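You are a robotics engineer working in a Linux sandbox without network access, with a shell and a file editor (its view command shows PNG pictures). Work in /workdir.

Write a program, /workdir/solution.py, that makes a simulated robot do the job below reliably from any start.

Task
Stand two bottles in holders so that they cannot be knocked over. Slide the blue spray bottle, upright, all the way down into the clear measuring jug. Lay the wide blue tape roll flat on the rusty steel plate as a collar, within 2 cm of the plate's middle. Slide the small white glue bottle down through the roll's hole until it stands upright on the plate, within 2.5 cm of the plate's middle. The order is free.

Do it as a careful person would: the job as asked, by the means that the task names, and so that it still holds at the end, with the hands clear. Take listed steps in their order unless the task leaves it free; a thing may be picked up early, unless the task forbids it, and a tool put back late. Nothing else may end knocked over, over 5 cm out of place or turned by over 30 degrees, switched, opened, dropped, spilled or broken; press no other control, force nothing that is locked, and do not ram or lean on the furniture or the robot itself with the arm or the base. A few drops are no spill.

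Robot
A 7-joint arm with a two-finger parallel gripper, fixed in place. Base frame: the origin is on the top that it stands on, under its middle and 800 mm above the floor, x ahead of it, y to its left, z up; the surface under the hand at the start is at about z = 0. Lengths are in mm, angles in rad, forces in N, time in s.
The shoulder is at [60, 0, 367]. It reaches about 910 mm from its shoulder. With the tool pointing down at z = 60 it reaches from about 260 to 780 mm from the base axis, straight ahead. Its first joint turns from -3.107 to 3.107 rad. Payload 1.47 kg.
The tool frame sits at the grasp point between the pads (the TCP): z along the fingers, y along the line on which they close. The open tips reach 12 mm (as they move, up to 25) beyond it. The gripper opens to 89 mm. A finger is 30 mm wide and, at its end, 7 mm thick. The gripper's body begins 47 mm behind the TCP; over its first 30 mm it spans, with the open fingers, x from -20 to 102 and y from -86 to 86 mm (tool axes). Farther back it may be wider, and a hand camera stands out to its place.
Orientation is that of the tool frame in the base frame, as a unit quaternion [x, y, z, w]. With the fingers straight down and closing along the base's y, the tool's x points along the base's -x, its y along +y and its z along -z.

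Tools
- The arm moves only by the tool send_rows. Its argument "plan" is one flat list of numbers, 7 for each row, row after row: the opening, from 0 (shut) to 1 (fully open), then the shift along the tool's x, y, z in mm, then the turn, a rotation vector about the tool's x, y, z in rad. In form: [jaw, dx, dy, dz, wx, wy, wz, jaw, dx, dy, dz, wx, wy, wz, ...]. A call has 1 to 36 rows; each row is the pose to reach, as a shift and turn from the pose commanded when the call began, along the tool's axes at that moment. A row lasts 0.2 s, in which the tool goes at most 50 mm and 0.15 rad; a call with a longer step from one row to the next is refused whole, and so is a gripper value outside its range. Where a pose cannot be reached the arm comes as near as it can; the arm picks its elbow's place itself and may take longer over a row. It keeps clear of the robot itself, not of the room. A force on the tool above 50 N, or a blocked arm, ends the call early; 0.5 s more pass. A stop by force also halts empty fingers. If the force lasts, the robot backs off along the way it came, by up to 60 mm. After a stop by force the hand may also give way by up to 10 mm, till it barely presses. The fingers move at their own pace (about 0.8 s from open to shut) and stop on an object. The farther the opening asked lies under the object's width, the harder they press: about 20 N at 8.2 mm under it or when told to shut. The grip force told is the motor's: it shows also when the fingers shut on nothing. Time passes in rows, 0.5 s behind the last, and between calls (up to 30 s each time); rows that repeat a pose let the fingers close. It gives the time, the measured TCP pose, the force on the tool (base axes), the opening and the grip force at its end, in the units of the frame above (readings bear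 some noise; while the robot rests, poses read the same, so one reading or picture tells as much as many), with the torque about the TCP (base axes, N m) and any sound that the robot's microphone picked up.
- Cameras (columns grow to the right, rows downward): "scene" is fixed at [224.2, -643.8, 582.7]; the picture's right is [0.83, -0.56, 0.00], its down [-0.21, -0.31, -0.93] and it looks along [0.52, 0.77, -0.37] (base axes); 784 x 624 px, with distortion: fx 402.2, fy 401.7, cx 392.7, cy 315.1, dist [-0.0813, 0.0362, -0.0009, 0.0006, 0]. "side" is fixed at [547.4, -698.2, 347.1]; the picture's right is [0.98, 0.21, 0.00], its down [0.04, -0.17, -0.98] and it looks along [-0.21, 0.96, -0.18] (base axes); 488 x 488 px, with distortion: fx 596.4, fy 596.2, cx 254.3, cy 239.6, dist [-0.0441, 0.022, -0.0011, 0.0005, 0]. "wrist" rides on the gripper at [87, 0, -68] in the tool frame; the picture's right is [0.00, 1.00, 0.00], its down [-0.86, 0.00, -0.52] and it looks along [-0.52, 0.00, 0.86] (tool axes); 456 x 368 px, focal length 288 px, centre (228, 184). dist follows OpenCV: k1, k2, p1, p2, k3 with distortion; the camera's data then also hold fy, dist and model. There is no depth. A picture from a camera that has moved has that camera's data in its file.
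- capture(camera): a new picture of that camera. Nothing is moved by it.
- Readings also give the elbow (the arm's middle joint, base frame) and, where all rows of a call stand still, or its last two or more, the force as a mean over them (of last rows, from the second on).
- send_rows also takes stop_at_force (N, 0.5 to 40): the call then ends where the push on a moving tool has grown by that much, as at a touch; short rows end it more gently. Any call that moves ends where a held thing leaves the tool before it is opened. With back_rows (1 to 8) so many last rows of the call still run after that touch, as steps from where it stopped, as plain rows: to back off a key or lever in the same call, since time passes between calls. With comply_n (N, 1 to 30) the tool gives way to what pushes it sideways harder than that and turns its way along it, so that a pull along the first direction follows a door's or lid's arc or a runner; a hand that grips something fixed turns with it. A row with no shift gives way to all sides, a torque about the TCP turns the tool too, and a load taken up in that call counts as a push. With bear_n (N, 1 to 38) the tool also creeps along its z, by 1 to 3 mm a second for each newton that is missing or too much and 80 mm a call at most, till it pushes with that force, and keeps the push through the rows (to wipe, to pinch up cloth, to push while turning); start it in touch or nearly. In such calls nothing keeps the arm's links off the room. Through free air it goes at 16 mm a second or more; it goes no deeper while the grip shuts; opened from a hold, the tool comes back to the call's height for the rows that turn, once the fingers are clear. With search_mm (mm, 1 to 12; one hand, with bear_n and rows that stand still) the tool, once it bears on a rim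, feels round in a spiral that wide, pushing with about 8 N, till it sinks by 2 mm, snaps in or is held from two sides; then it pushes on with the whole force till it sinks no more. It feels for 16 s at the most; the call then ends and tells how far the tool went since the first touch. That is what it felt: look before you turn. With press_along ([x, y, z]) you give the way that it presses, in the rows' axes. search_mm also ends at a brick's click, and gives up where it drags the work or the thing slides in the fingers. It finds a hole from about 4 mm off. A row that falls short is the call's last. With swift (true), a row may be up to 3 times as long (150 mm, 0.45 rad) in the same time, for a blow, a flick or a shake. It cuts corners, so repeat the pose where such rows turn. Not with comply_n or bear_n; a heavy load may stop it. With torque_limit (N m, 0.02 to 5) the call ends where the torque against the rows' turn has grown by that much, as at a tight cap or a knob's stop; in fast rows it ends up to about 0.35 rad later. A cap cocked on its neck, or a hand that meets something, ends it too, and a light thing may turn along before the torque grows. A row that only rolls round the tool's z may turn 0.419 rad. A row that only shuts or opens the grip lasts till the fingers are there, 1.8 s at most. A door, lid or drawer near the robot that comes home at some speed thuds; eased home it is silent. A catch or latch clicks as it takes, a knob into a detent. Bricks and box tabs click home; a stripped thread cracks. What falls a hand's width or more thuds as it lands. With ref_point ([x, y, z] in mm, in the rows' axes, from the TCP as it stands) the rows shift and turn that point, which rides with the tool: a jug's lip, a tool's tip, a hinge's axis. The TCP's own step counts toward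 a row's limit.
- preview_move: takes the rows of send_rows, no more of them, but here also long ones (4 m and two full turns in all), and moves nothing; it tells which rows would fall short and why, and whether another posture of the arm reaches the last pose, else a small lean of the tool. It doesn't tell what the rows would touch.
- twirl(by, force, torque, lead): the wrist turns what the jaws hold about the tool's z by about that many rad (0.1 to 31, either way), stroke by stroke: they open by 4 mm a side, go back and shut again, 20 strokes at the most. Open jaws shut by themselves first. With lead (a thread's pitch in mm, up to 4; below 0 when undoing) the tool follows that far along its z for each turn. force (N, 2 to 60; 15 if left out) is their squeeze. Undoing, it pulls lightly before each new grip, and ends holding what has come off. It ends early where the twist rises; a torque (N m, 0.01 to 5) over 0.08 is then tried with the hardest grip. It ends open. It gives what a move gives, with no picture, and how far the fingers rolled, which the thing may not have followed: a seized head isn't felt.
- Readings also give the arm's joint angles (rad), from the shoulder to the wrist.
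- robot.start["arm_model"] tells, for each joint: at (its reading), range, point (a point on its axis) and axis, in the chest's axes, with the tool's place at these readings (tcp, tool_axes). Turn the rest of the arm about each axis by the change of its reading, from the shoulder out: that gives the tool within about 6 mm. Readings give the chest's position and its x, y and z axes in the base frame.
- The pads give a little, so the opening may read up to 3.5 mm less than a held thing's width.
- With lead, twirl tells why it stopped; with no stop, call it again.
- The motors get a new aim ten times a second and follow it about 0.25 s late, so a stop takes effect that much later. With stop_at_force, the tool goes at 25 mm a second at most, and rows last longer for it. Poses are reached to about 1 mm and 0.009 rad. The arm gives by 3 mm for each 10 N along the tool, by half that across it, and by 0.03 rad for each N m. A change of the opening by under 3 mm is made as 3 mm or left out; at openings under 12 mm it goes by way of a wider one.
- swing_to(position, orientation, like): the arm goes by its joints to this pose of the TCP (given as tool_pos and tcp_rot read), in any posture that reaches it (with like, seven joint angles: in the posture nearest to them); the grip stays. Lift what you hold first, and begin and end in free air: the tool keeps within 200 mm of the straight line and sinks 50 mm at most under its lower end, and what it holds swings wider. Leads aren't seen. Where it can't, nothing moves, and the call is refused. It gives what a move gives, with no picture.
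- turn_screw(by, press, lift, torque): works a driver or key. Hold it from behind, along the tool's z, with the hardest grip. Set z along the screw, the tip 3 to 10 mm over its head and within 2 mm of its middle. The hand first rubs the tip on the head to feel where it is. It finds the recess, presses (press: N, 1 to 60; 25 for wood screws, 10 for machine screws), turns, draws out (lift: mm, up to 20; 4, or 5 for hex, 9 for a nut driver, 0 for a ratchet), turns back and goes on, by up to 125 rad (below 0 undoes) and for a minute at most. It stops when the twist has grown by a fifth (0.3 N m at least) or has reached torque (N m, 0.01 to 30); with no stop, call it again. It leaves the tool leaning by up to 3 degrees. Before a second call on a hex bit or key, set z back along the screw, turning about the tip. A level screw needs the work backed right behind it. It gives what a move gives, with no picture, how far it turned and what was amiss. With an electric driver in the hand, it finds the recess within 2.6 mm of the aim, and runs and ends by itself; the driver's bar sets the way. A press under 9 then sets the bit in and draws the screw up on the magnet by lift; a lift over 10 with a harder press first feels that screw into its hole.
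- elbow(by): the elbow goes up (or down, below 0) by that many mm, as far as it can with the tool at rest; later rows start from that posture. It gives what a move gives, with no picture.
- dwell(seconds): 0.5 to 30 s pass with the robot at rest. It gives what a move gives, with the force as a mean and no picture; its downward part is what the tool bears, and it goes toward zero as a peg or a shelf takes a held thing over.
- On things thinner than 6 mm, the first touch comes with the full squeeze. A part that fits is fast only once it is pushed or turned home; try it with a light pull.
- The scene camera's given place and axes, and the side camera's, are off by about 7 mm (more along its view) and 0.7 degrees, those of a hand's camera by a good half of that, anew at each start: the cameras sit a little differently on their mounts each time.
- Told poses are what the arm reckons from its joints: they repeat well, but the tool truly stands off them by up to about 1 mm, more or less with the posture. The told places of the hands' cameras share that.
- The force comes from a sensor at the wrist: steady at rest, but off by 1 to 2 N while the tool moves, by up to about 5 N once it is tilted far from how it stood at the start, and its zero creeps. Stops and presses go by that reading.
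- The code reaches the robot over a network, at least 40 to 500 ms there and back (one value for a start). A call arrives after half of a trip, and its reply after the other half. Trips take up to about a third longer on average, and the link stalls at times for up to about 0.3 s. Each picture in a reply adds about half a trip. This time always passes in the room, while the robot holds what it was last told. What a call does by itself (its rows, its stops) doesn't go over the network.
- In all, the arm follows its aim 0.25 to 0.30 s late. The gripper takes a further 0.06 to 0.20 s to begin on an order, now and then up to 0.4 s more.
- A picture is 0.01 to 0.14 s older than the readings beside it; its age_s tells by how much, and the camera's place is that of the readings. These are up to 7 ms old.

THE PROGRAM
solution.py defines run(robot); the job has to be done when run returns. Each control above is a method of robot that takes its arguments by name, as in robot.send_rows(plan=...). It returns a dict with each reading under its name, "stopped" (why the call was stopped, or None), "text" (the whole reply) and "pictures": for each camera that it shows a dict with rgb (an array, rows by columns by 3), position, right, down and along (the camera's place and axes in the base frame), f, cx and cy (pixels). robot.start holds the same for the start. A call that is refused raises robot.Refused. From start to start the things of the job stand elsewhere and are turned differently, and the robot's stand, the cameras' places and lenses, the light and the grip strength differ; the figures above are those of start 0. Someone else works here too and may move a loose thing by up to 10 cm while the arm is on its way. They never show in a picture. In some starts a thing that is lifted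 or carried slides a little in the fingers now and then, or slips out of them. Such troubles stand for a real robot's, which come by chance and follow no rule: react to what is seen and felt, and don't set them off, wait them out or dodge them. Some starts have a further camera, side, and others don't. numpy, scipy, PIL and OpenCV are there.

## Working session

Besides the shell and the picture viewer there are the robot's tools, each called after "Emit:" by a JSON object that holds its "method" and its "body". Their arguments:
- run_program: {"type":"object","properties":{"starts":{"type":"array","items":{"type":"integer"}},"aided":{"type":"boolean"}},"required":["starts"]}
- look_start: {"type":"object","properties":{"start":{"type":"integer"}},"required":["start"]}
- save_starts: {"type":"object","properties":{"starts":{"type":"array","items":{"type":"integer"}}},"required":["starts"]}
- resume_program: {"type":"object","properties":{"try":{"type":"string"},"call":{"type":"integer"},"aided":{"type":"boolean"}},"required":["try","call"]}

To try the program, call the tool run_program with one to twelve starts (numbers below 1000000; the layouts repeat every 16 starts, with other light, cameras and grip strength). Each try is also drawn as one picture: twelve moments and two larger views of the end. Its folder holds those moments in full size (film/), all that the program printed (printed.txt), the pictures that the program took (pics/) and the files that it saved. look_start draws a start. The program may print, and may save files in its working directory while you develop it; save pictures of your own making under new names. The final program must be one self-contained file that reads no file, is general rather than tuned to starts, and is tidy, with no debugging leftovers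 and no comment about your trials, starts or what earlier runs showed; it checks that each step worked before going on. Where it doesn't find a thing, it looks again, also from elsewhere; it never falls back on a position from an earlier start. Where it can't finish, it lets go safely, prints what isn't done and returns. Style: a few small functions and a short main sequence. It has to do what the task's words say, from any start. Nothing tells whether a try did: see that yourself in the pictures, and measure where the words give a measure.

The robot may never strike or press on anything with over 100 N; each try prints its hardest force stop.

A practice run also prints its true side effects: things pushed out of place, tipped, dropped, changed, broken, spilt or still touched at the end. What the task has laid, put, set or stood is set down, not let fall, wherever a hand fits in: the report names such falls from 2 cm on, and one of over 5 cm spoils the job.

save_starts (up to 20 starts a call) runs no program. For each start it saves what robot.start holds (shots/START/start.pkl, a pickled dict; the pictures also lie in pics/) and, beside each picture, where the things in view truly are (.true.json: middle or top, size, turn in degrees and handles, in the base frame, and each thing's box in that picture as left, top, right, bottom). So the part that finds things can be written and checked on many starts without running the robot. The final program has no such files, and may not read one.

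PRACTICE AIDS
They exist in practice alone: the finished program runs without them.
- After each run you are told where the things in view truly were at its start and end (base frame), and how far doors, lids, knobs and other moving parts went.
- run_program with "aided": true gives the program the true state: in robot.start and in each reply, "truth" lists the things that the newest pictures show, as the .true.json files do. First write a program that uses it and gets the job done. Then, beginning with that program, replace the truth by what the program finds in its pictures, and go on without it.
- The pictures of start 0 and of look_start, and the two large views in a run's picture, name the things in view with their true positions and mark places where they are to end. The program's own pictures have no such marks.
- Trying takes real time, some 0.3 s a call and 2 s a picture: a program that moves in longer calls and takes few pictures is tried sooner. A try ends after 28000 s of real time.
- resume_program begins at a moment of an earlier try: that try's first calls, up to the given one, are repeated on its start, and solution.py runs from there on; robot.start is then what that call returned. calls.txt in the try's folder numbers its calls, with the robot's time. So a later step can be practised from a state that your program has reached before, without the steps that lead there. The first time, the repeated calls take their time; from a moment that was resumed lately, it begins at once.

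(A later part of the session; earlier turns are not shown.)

Emit:
{"method": "run_program", "body": {"starts": [112,113,114,115]}}

```text
start 112: the program ran to its end; ended at 296 s after 195 calls; force stops 0; side effects: none; picture: runs/020_start112/film.png
truly, at the start (base frame, mm): spray bottle middle [315.0, 193.0, 112.0], turned 27.0 degrees; measuring jug middle [614.0, 112.0, 73.0], turned -85.0 degrees; masking tape middle [486.0, 291.0, 13.0], turned -53.0 degrees; steel plate middle [542.0, 542.0, 6.0], turned -170.0 degrees; glue bottle middle [443.0, 392.0, 62.0], turned 155.0 degrees; spray bottle trigger middle [287.0, 179.0, 180.0], turned to -0.0 degrees (shut 0.0, open 20.0); lot card middle [385.0, 39.0, 1.0], turned -118.0 degrees; rubber stamp middle [453.0, -71.0, 39.0], turned -157.0 degrees; ink pad middle [297.0, -113.0, 8.0], turned -135.0 degrees; tape measure middle [530.0, -177.0, 33.0], turned -115.0 degrees; bolt middle [385.0, -187.0, 9.0], turned -130.0 degrees
truly, at the end (base frame, mm): spray bottle middle [605.0, 124.0, 116.0], turned 12.0 degrees; measuring jug middle [614.0, 112.0, 73.0], turned -85.0 degrees; masking tape middle [544.0, 543.0, 25.0], turned -51.0 degrees; steel plate middle [542.0, 542.0, 6.0], turned -170.0 degrees; glue bottle middle [543.0, 541.0, 74.0], turned 68.0 degrees; spray bottle trigger middle [575.0, 117.0, 184.0], turned to -0.0 degrees (shut 0.0, open 20.0); rubber stamp middle [453.0, -71.0, 39.0], turned -157.0 degrees; tape measure middle [530.0, -177.0, 33.0], turned -115.0 degrees; lot card middle [385.0, 39.0, 1.0], turned -118.0 degrees; bolt middle [385.0, -187.0, 9.0], turned -130.0 degrees; yellow charging connector middle [614.0, -275.0, 17.0], turned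 -135.0 degrees; motorcycle battery middle [417.0, -276.0, 61.0], turned -135.0 degrees
truly, parts that move: spray bottle trigger turns from 0 (shut) to 20 (open) degrees: -0 at the start, -0 to -0 on the way, -0 at the end; pail handle turns from 0 (shut) to 237 (open) degrees: -0 at the start, -0 to -0 on the way, -0 at the end
tape: it slipped out of the fingers
Done.

start 113: the program ran to its end; ended at 441 s after 272 calls; force stops 0; side effects: none; picture: runs/020_start113/film.png
truly, at the start (base frame, mm): spray bottle middle [246.0, 149.0, 112.0], turned -9.0 degrees; measuring jug middle [648.0, 34.0, 73.0], turned -79.0 degrees; masking tape middle [821.0, 203.0, 13.0], turned 11.0 degrees; steel plate middle [596.0, 441.0, 6.0], turned 113.0 degrees; glue bottle middle [327.0, 233.0, 62.0], turned -125.0 degrees; spray bottle trigger middle [216.0, 154.0, 180.0], turned to -0.0 degrees (shut 0.0, open 20.0); lot card middle [385.0, 39.0, 1.0], turned -118.0 degrees; pail handle middle [776.0, 524.0, 223.0], turned to -0.0 degrees (shut 0.0, open 237.0)
truly, at the end (base frame, mm): spray bottle middle [637.0, 47.0, 116.0], turned 5.0 degrees; measuring jug middle [648.0, 34.0, 73.0], turned -79.0 degrees; masking tape middle [595.0, 441.0, 25.0], turned 93.0 degrees; steel plate middle [596.0, 441.0, 6.0], turned 113.0 degrees; glue bottle middle [595.0, 441.0, 74.0], turned -155.0 degrees; spray bottle trigger middle [607.0, 44.0, 184.0], turned to -0.0 degrees (shut 0.0, open 20.0); tape measure middle [530.0, -177.0, 33.0], turned -115.0 degrees; rubber stamp middle [453.0, -71.0, 39.0], turned -157.0 degrees; yellow charging connector middle [614.0, -274.0, 17.0], turned -135.0 degrees; lot card middle [385.0, 39.0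, 1.0], turned -118.0 degrees; steel parts dish middle [884.0, -205.0, 21.0], turned -135.0 degrees
truly, parts that move: spray bottle trigger turns from 0 (shut) to 20 (open) degrees: -0 at the start, -0 to -0 on the way, -0 at the end; pail handle turns from 0 (shut) to 237 (open) degrees: -0 at the start, -0 to -0 on the way, -0 at the end; front green latch turns from 0 (shut) to 180 (open) degrees: -0 at the start, -0 to -0 on the way, -0 at the end
tape: it slipped out of the fingers
glue: it slipped out of the fingers
Done.

start 114: the program ran to its end; ended at 412 s after 197 calls; force stops 0; side effects: none; picture: runs/020_start114/film.png
truly, at the start (base frame, mm): spray bottle middle [286.0, 246.0, 112.0], turned 28.0 degrees; measuring jug middle [739.0, 176.0, 73.0], turned -109.0 degrees; masking tape middle [493.0, 255.0, 13.0], turned -137.0 degrees; steel plate middle [603.0, 398.0, 6.0], turned -18.0 degrees; glue bottle middle [400.0, 429.0, 62.0], turned 72.0 degrees; spray bottle trigger middle [259.0, 231.0, 180.0], turned to -0.0 degrees (shut 0.0, open 20.0); lot card middle [350.0, 4.0, 1.0], turned -118.0 degrees; rubber stamp middle [417.0, -106.0, 39.0], turned -157.0 degrees
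truly, at the end (base frame, mm): spray bottle middle [736.0, 186.0, 116.0], turned 15.0 degrees; measuring jug middle [739.0, 176.0, 73.0], turned -109.0 degrees; masking tape middle [602.0, 397.0, 25.0], turned -42.0 degrees; steel plate middle [603.0, 398.0, 6.0], turned -18.0 degrees; glue bottle middle [603.0, 397.0, 74.0], turned 99.0 degrees; spray bottle trigger middle [707.0, 178.0, 184.0], turned to -0.0 degrees (shut 0.0, open 20.0); pail handle middle [740.0, 488.0, 223.0], turned to -0.0 degrees (shut 0.0, open 237.0); perforated steel strip middle [892.0, 464.0, 227.0], turned -137.0 degrees; rubber stamp middle [417.0, -106.0, 39.0], turned -157.0 degrees
truly, parts that move: spray bottle trigger turns from 0 (shut) to 20 (open) degrees: -0 at the start, -0 to -0 on the way, -0 at the end; pail handle turns from 0 (shut) to 237 (open) degrees: -0 at the start, -0 to -0 on the way, -0 at the end; front green latch turns from 0 (shut) to 180 (open) degrees: -0 at the start, -0 to -0 on the way, -0 at the end
glue: it slipped out of the fingers
Done.

start 115: the program ran to its end; ended at 379 s after 192 calls; force stops 0; side effects: none; picture: runs/020_start115/film.png
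truly, at the start (base frame, mm): spray bottle middle [272.0, 137.0, 112.0], turned -72.0 degrees; measuring jug middle [434.0, 91.0, 73.0], turned -139.0 degrees; masking tape middle [799.0, 188.0, 13.0], turned 166.0 degrees; steel plate middle [474.0, 356.0, 6.0], turned -144.0 degrees; glue bottle middle [385.0, 422.0, 62.0], turned 40.0 degrees; spray bottle trigger middle [262.0, 166.0, 180.0], turned to -0.0 degrees (shut 0.0, open 20.0); lot card middle [315.0, -32.0, 1.0], turned -118.0 degrees; pail handle middle [705.0, 453.0, 223.0], turned to -0.0 degrees (shut 0.0, open 237.0)
truly, at the end (base frame, mm): spray bottle middle [452.0, 104.0, 116.0], turned -155.0 degrees; measuring jug middle [434.0, 91.0, 73.0], turned -139.0 degrees; masking tape middle [475.0, 357.0, 25.0], turned 56.0 degrees; steel plate middle [474.0, 356.0, 6.0], turned -144.0 degrees; glue bottle middle [475.0, 357.0, 74.0], turned -36.0 degrees; spray bottle trigger middle [480.0, 117.0, 184.0], turned to -0.0 degrees (shut 0.0, open 20.0); lot card middle [315.0, -32.0, 1.0], turned -118.0 degrees; pail handle middle [705.0, 453.0, 223.0], turned to -0.0 degrees (shut 0.0, open 237.0); rubber stamp middle [382.0, -141.0, 39.0], turned -157.0 degrees
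truly, parts that move: spray bottle trigger turns from 0 (shut) to 20 (open) degrees: -0 at the start, -0 to -0 on the way, -0 at the end; pail handle turns from 0 (shut) to 237 (open) degrees: -0 at the start, -0 to -0 on the way, -0 at the end; front green latch turns from 0 (shut) to 180 (open) degrees: -0 at the start, -0 to -0 on the way, -0 at the end
spray: it slipped out of the fingers
Done.
```

```bash
cd /workdir && sed -n 420,830p solution.py
```

```text
    return max(fits, key=lambda fit: fit[0])


def search_all(views, name, attitudes):
    """The three likeliest stances anywhere within reach, best first."""
    middles, found = combinations(*[np.arange(-1152, 1250, 96)] * 2), []
    reach = reach_of(middles)
    middles = middles[(reach > 100) & (reach < 950 + BULK[name][1]) & (np.abs(bearing(middles)) < 2)]
    for score, stance in search(views, name, middles, attitudes, 10):
        if score > LIKELY and all(apart(stance, other) > 60 for other in found):
            found.append(stance)
    return found[:3]


def on_bench(marks, mount):
    """Where rays meet the bench. A mark is a camera's told place, its told axes and a ray in those."""
    axes = marks[:, 3:12].reshape(-1, 3, 3)
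    place = marks[:, :3] + axes @ mount[:3]
    ray = np.einsum("nij,nj->ni", axes, Rot.from_rotvec(mount[3:] / 1000).apply(marks[:, 12:]))
    return place[:, :2] - ray[:, :2] * place[:, 2:] / np.minimum(ray[:, 2:], -0.05)


def calibrate(views):
    """How the camera sits on its mount: so that the bench's grain falls on the same spots in all views."""
    mount, known, pairs = np.zeros(6), [], []
    for view in views:
        spots, looks = cv2.SIFT_create(900, contrastThreshold=0.02).detectAndCompute(view.grey, None)
        if len(spots) < 10:
            continue
        marks = np.array([(*view.told_place, *view.told_axes.ravel(), *(spot.pt - view.middle) / view.focal, 1)
                          for spot in spots])
        for others, other_looks in known:
            matches = cv2.BFMatcher(crossCheck=True).match(looks, other_looks)
            i, j = np.array([(m.queryIdx, m.trainIdx) for m in matches]).T
            near = apart(on_bench(marks[i], mount), on_bench(others[j], mount)) < 25
            if near.sum() > 8:
                pairs += zip(marks[i[near]], others[j[near]])
        known.append((marks, looks))
    first, second = np.reshape(pairs, (-1, 2, 15)).transpose(1, 0, 2).copy()
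    for loss in ("soft_l1", "cauchy") if pairs else ():
        mount = least_squares(lambda m: np.r_[(on_bench(first, m) - on_bench(second, m)).ravel(), m / 5],
                              mount, loss=loss).x
    return mount


# Stations (reach, direction, z, yaw, lean) from which the bench is overlooked: at first, and when a thing is missing.
FIRST_ROUND = ([(330, angle, 560, 0, 35) for angle in (75, 45, 15, -15, -45)]
               + [(530, angle, 550, yaw, 36) for angle, yaw in zip((-38, -15, 5, 30, 45, 70), (40, -40) * 3)])
SECOND_ROUND = ([(380, angle, 570, 0, 30) for angle in (85, 55, 25, -5, -35, -65)]
                + [(520, angle, 580, 0, 44) for angle in (-35, -10, 15, 40, 65)])


class Bench:
    """Where the things are, as last seen."""

    def __init__(self, arm):
        self.arm, self.mount = arm, np.zeros(6)
        self.stances, self.runners_up, self.homes, self.set_down = {}, {}, {}, set()

    def cones(self, *without):
        cones = []
        for name, stance in self.stances.items():
            foot, top, height = BULK[name]
            x, y, z = placed(np.array([[0, 0, height / 2]]), stance)[0]
            sprawl = height / 2 * np.sin(tilt(stance))
            highest = max(body(name, stance)[:, 2].max(), z + height / 2 - sprawl)
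            if name not in without:
                cones.append((x, y, foot + sprawl, top + sprawl, highest))
        return cones

    def capture(self):
        return View(self.arm.robot.capture(camera="wrist")["pictures"]["wrist"], self.arm, self.mount)

    def view_from(self, pose):
        self.arm.travel(pose, self.cones())
        return self.capture()

    def overlook(self, stations):
        return [self.view_from(round_base(reach, np.radians(angle), z, np.radians(yaw), np.radians(lean))[0])
                for reach, angle, z, yaw, lean in stations]

    def masked(self, views, *spared):
        for name, stance in self.stances.items():
            for view in views if name in STRIKING and name not in spared else ():
                view.hide(body(name, stance))
        return views

    def survey(self):
        """Overlooks the bench, calibrates the camera and notes the likeliest places of each thing."""
        self.arm.line(raised(self.arm.pose, max(0, 540 - self.arm.pose[2])), 30)
        views = self.overlook(FIRST_ROUND)
        self.mount = calibrate(views)
        for view in views:
            view.correct(self.mount)
        for name in PARTS:
            found = search_all(self.masked(views), name, STANDING[name])
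            if found:
                self.stances[name], *self.runners_up[name] = found

    def look_at(self, name, stance):
        """Two close views from above, from different sides."""
        middle = placed(np.array([[0, 0, BULK[name][2] * 0.6]]), stance)[0]
        yaw, lean, distance = combinations(bearing(middle) + np.radians(np.arange(-90, 91, 15)),
                                           np.radians(np.arange(0, 66, 8)), [310, 370, 450]).T
        poses = np.c_[np.zeros((len(yaw), 3)), yaw, lean]
        sight = tool_axes(poses) @ CAMERA_AXIS
        poses[:, :3] = middle - sight * distance[:, None] - tool_axes(poses) @ CAMERA_PLACE
        sight_lines = middle - sight[:, None] * np.arange(80, 450, 40)[:, None]
        hidden = np.maximum(0, 40 - gaps(sight_lines, self.cones(name) + COLUMN).min(1))
        cost = (self.arm.cost(poses, self.cones(), FULL_OPENING) + 6 * (1 + sight[:, 2]) + distance / 100
                + np.maximum(0, 290 - poses[:, 2]) / 30 + hidden / 40)
        views = []
        for _ in range(2):
            best = cost.argmin()
            if cost[best] < 20:
                views.append(self.view_from(poses[best]))
            cost += 20 * (sight @ sight[best] > np.cos(0.35))
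        return views

    def guesses(self, stack):
        """Places to look for the stack's top thing: where it last was, then what the rounds over the bench turn up."""
        name = stack[0]
        if name in self.stances:
            yield self.stances[name]
        yield from self.runners_up.get(name, [])
        attitudes = np.vstack([STANDING[name], FALLEN.get(name, np.zeros((0, 4)))])
        yield from search_all(self.masked(self.overlook(SECOND_ROUND), *stack), name, attitudes)

    def locate(self, stack):
        """Finds things afresh, the uppermost first; views are shared by things that stand together."""
        views, aim = [], None
        for level, name in enumerate(stack):
            for guess in self.guesses(stack[level:]):
                if not views or apart(guess, aim) > 40:
                    views, aim = self.look_at(name, guess), guess
                score, stance = search_near(self.masked(views, *stack[level:]), name, guess, fallen=True)
                covered = level and apart(stance, self.stances[stack[level - 1]]) < 70
                if score > SURE[name] * (0.7 if covered else 1):
                    self.stances[name], self.runners_up[name] = stance, []
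                    self.homes.setdefault(name, stance)
                    break
                views = []
            else:
                raise Trouble(f"the {name} is nowhere to be seen")

    def has_moved(self, stack):
        """Takes a picture from where the hand is, and notes it if that shows the stack's top thing elsewhere."""
        name, view, load = stack[0], self.capture(), self.arm.in_room(self.arm.load)
        view.hide(np.vstack([load, load - [0, 0, 20]]))
        score, stance = search_near(self.masked([view], *stack), name, self.stances[name], fallen=False)
        there, here = (match([view], name, s[None], 4)[0] for s in (stance, self.stances[name]))
        moved = min(score, there) > SURE[name] and there > 2 * here and apart(stance, self.stances[name]) > 10
        if moved:
            self.stances[name] = stance
        return moved


# ---------------------------------------------------------------- the steps

# Where a standing thing is gripped (height, offsets from its axis), its width there, the opening to come with,
# the leans of the hand that suit it (degrees), and the height from which the fingers pass its top.
Grip = namedtuple("Grip", "height offsets width opening leans clear")
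GRIPS = {"spray": Grip(215, [0], 24, 60, range(-30, 36, 5), 40),
         "tape": Grip(0, [-46.5, 46.5], 20, 46, (0, 10, 20, 25, 30, 35, 40, 45), 35),
         "glue": Grip(88, [0], 36, 76, (0, 10, 20, 25, 30, 35, 40, 45), 62)}
# The same for a fallen bottle: how far from its foot it is gripped, and how far its axis is from the side it lies on.
LyingGrip = namedtuple("LyingGrip", "along radius width opening clear")
LYING_GRIPS = {"spray": LyingGrip(153, 26, 28, 46, 40), "glue": LyingGrip(66, 18, 36, 70, 45)}
# For each holder: the height of its floor, and that at which a foot passes safely over its rim.
HOLDERS = {"jug": (4, 190), "plate": (12, 75), "tape": (12, 90)}
# Each stack lists a thing, then what it is to stand in or on.
STACKS = (("spray", "jug"), ("tape", "plate"), ("glue", "tape", "plate"))
AROUND = np.radians(np.arange(-170, 181, 10))
PROGRESS = np.r_[0, np.linspace(0, 1, 10)]
HOVER, LIFT, MOST_SLIDE, FARTHEST_GRIP = 90, 75, 42, 840
FINGERTIP = np.array([-14, 0, 24])  # the lowest corner of shut, leaning fingers, in tool axes


def fingertip_room(lean):
    """The least height of the TCP at which shut fingers still clear the bench."""
    return 3 + 24 * np.cos(lean) + 15 * np.abs(np.sin(lean))


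def plan_place(bench, stack, foot, lean, spot):
    """(cost, pose) that brings a held thing's foot, given in tool axes, onto a spot."""
    poses = np.c_[np.zeros((len(AROUND), 3)), bearing(spot) + AROUND, np.full(len(AROUND), lean)]
    poses[:, :3] = spot - tool_axes(poses) @ foot
    floor, over = HOLDERS[stack[1]]
    return bench.arm.easiest(poses, over - floor, bench.cones(*stack, "plate"), GRIPS[stack[0]].opening)


def seat(bench, holder):
    return np.r_[bench.stances[holder][:2], HOLDERS[holder][0]]


def plan_pick(bench, stack):
    """The grip on a standing thing that is easiest both where it is and where it goes."""
    name, stance = stack[0], bench.stances[stack[0]]
    grip, plans = GRIPS[name], []
    yaws = stance[3] + np.array([0, np.pi]) if name == "spray" else bearing(stance) + AROUND
    beneath = [other for other in stack[1:] if apart(stance, bench.stances[other]) < 25]
    for lean, offset in combinations(np.radians(grip.leans), grip.offsets):
        sideways = offset * np.c_[-np.sin(yaws), np.cos(yaws)]
        z = stance[2] + max(grip.height, fingertip_room(lean))
        poses = np.c_[stance[:2] + sideways, np.full(len(yaws), z), yaws, np.full(len(yaws), lean)]
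        cost, pick = bench.arm.easiest(poses, HOVER, bench.cones(name, "plate", *beneath), grip.opening)
        cost += plan_place(bench, stack, (stance[:3] - pick[:3]) @ tool_axes(pick), lean, seat(bench, stack[1]))[0]
        plans.append((cost + 1.5 * abs(lean) + (lean < 0), pick))
    cost, pick = min(plans, key=lambda plan: plan[0])
    if cost > 100:
        raise Trouble("it is out of reach")
    return pick


def take(bench, stack, pick, grip):
    """Comes down in stages, seeing at each that the thing is still there, and grips it."""
    arm, name = bench.arm, stack[0]
    expect_no(arm.travel(raised(pick, HOVER), bench.cones()))
    arm.set_opening(grip.opening)
    for height in (grip.clear, 0):
        if arm.line(raised(pick, height), stop_at_force=8):
            if arm.pose[2] > pick[2] + 10:
                raise Trouble("the hand met something on its way down")
            arm.line(raised(arm.pose, 4))
        if bench.has_moved(stack):
            raise Trouble("it has been moved")
    arm.set_opening(0)
    if abs(arm.reply["grip_width"] - grip.width) > 8:
        raise Trouble("the jaws missed it")
    arm.load = arm.in_tool(body(name, bench.stances[name]))
    bench.set_down.discard(name)


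def lower(arm, place):
    """Lowers the hand till it or its load bears; tells whether that was at the right height, allowing for a slide."""
    arm.line(raised(place, 8), stop_at_force=5)
    if arm.pose[2] > place[2] + MOST_SLIDE:
        return False
    return bool(arm.line(raised(place, -25), 1.0, stop_at_force=3))


def let_go(arm, opening):
    arm.load = arm.load[:0]
    arm.set_opening(opening)
    arm.line(raised(arm.pose, HOVER))
    arm.set_opening(FULL_OPENING)


def foot_of_held_roll(bench, foot):
    """The roll, taken by its wall, shifts in the grip: measures its foot anew, in tool axes."""
    expected = bench.arm.in_room(foot)
    score, stance = refine([bench.capture()], "tape", np.r_[expected, 0, 0, 0])
    return bench.arm.in_tool(np.r_[stance[:2], expected[2]]) if score > SURE["tape"] else foot


def deliver(bench, stack, foot):
    """Brings the held thing over its holder and lowers it there."""
    arm, (name, holder) = bench.arm, stack[:2]
    rise = HOLDERS[holder][1] - HOLDERS[holder][0]
    for _ in range(3):
        cost, place = plan_place(bench, stack, foot, arm.pose[4], seat(bench, holder))
        if cost > 100 or not is_stacked(bench, stack[1:]):
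            break
        expect_no(arm.travel(raised(place, rise), bench.cones(name)))
        if name == "tape":
            foot = foot_of_held_roll(bench, foot)
            place[:3] = seat(bench, holder) - tool_axes(place) @ foot
        if bench.has_moved(stack[1:]):
            continue
        if lower(arm, place) and not (holder == "tape" and bench.has_moved(stack[1:])):
            return
        arm.line(raised(place, rise))
    raise Trouble(f"it could not be set down at the {holder}")


def carry(bench, stack, pick):
    """Moves a standing thing to its holder, or else back to where it stood."""
    arm, (name, holder) = bench.arm, stack[:2]
    grip, stance = GRIPS[name], bench.stances[name]
    take(bench, stack, pick, grip)
    foot, floor = arm.in_tool(stance[:3]), 0
    above = raised(pick, HOLDERS[holder][1] if apart(stance, bench.stances[holder]) < 150 else LIFT)
    try:
        arm.line(above, 12)
        deliver(bench, stack, foot)
        bench.set_down.add(name)
        floor = HOLDERS[holder][0]
    except Trouble:
        if len(arm.load):
            arm.travel(above, bench.cones(name))
            lower(arm, np.r_[arm.pose[:2], pick[2:]])
        raise
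    finally:
        bench.stances[name] = np.r_[arm.in_room(foot)[:2], floor, stance[3] + arm.pose[3] - pick[3], 0, 0]


def raising_arcs(name, stance, share):
    """Ways to grip a fallen bottle and tip it up by a share of its tilt, about the edge of its foot, with a swivel."""
    grip, axis = LYING_GRIPS[name], thing_axes(stance)[:, 2]
    heading, tipping = np.arctan2(axis[1], axis[0]), PROGRESS * tilt(stance) * share
    hinge = np.array([np.sin(heading), -np.cos(heading), 0])
    pivot = np.maximum(stance[:3] + grip.radius * np.cross(axis, hinge), [-np.inf, -np.inf, 0])
    for side, lean, swivel in combinations([-1, 1], np.radians(np.arange(-30, 51, 10)), AROUND[2::3]):
        start = np.r_[stance[:3] + grip.along * axis, heading + np.pi * (side < 0), lean]
        tcp = start[:3] - tool_axes(start)[:, 2] * (fingertip_room(lean) - min(start[2], grip.radius)) / np.cos(lean)
        turns = Rot.from_rotvec(np.outer(PROGRESS ** 2, [0, 0, swivel])) * Rot.from_rotvec(np.outer(tipping, hinge))
        if -1 < lean + side * tipping[-1] < 1.7:
            yield np.c_[pivot + turns.apply(tcp - pivot), start[3] + PROGRESS ** 2 * swivel, lean + side * tipping]


def plan_raising(bench, stack):
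    """The easiest such arc. The light bottle is lifted back to its first place; still lying, if it is too far out."""
    name, stance = stack[0], bench.stances[stack[0]]
    lift, shift = (48, bench.homes[name][:2] - stance[:2]) if name == "glue" else (4, [0, 0])
    beneath = [other for other in stack[1:] if other != "jug" and apart(stance, bench.stances[other]) < 110]
    for share in (1, 0) if name == "glue" else (1,):
        arcs = np.array(list(raising_arcs(name, stance, share)))
        arcs[:, 1:, :3] += np.c_[np.outer(PROGRESS[1:], shift), np.full(len(PROGRESS) - 1, lift)]
        first, last = arcs[:, :1], arcs[:, -1:]
        poses = np.hstack([raised(first, HOVER), arcs[:, ::2], raised(last, -lift), raised(last, 40)])
        cost = bench.arm.cost(np.vstack(poses), bench.cones(name, "plate", *beneath), LYING_GRIPS[name].opening)
        cost = cost.reshape(len(arcs), -1).max(1) + np.ptp(arcs[..., 3], axis=1) + np.abs(arcs[:, 0, 4])
        if cost.min() < 100:
            return arcs[cost.argmin()]
    raise Trouble("it lies out of reach")


def stand_up(bench, stack, arc):
    arm, name = bench.arm, stack[0]
    grip, stance = LYING_GRIPS[name], bench.stances[name]
    take(bench, stack, arc[0], grip)
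    foot = arm.in_tool(stance[:3])
    for pose in arc[1:]:
        arm.line(pose)
    arm.line(raised(arm.pose, -25 - arm.in_room(foot)[2]), 1.0, stop_at_force=3)
    bench.stances[name] = np.r_[arm.in_room(foot)[:2], 0, stance[3] + arc[-1, 3] - arc[0, 3], 0, 0]
    arm.load = arm.load[:0]
    arm.set_opening(grip.opening)
    arm.line(np.r_[arm.in_room([0, 0, -75]), arm.pose[3:]])


def plan_pull(bench):
    """The pose at which shut fingers rest on the near wall of the roll."""
    stance = bench.stances["tape"]
    poses = round_base(*combinations([reach_of(stance) - 49], [bearing(stance)], [stance[2] + 25],
                                     np.radians(np.arange(-30, 31, 10)), np.radians(np.arange(35, 66, 5))).T)
    poses[:, :3] -= tool_axes(poses) @ FINGERTIP
    cost, pose = bench.arm.easiest(poses, HOVER, bench.cones("tape", "plate"), 0)
    if cost > 100:
        raise Trouble("it is out of reach")
    return pose


def pull_closer(bench, stack, pose):
    """Slides a thing that is too far out to be gripped toward the robot."""
    arm, inward = bench.arm, -70 * np.array([np.cos(bearing(pose)), np.sin(bearing(pose)), 0, 0, 0])
    expect_no(arm.travel(raised(pose, HOVER), bench.cones()))
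    arm.set_opening(0)
    if not lower(arm, pose):
        raise Trouble("the fingers missed it")
    arm.line(arm.pose + inward, 4.0, bear_n=8, press_along=arm.in_tool(arm.pose[:3] - [0, 0, 1]).tolist())
    arm.line(raised(arm.pose, 15))
    bench.stances[stack[0]][:2] += inward[:2]


def is_stacked(bench, stack):
    """Whether the first thing was set down and is seen upright in the middle of all beneath it."""
    if len(stack) == 1:
        return True
    stance = bench.stances[stack[0]]
    return (stack[0] in bench.set_down and tilt(stance) < TOPPLED and is_stacked(bench, stack[1:])
            and all(apart(stance, bench.stances[other]) < 15 for other in stack[1:]))


def build(bench, stack):
    """Looks, and takes the step that is needed, until the stack is seen to stand."""
    name = stack[0]
    for _ in range(8):
        bench.locate(stack)
        if is_stacked(bench, stack):
            return
        if name in FALLEN and tilt(bench.stances[name]) > TOPPLED:
            step, plan = stand_up, plan_raising(bench, stack)
        elif name == "tape" and reach_of(bench.stances[name]) > FARTHEST_GRIP:
            step, plan = pull_closer, plan_pull(bench)
        elif is_stacked(bench, stack[1:]):
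            step, plan = carry, plan_pick(bench, stack)
        else:
            build(bench, stack[1:])
            continue
        try:
            step(bench, stack, plan)
        except Trouble as trouble:
            print(f"{name}: {trouble}")
        let_go(bench.arm, GRIPS[name].opening)
    raise Trouble("too many attempts")


def run(robot):
    bench, undone = Bench(Arm(robot)), {}
    bench.survey()
    for stack in STACKS + STACKS[:1]:
        try:
            build(bench, stack)
            undone.pop(stack, None)
        except Trouble as trouble:
            undone[stack] = f"Not done: {stack[0]} to {stack[1]} ({trouble})"
    print("\n".join(undone.values()) or "Done.")
```

View /workdir/runs/020_start113/film.png

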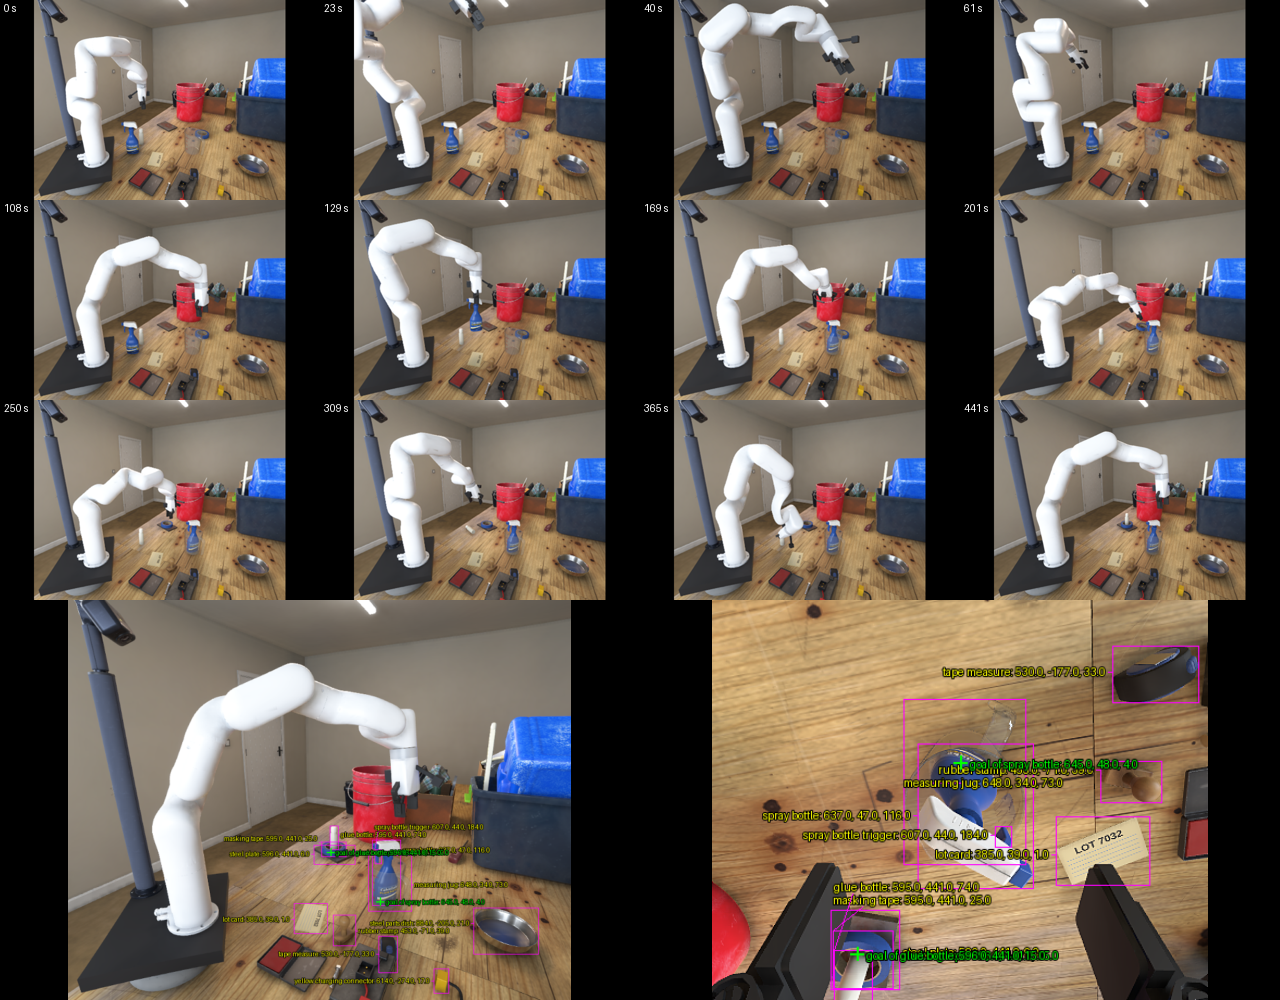

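```bash
cd /workdir && for d in runs/019_* runs/020_*; do echo "== $d"; cat $d/printed.txt; done; ls runs/020_start113; grep -n -i "thud\|left the tool\|stopp" runs/020_start11[2-5]/calls.txt | head -40
```

```text
== runs/019_start100
Done.
== runs/019_start101
tape: it has been moved
Done.
== runs/019_start102
spray: it slipped out of the fingers
tape: it has been moved
Done.
== runs/019_start103
Done.
== runs/019_start104
Done.
== runs/019_start105
Done.
== runs/019_start106
spray: it slipped out of the fingers
spray: it slipped out of the fingers
glue: it slipped out of the fingers
Done.
== runs/019_start107
tape: it has been moved
Done.
== runs/019_start108
Done.
== runs/019_start109
Done.
== runs/019_start110
Done.
== runs/019_start111
Done.
== runs/020_start112
tape: it slipped out of the fingers
Done.
== runs/020_start113
tape: it slipped out of the fingers
glue: it slipped out of the fingers
Done.
== runs/020_start114
glue: it slipped out of the fingers
Done.
== runs/020_start115
spray: it slipped out of the fingers
Done.
calls.txt
film
film.png
pics
printed.txt
solution.py
```

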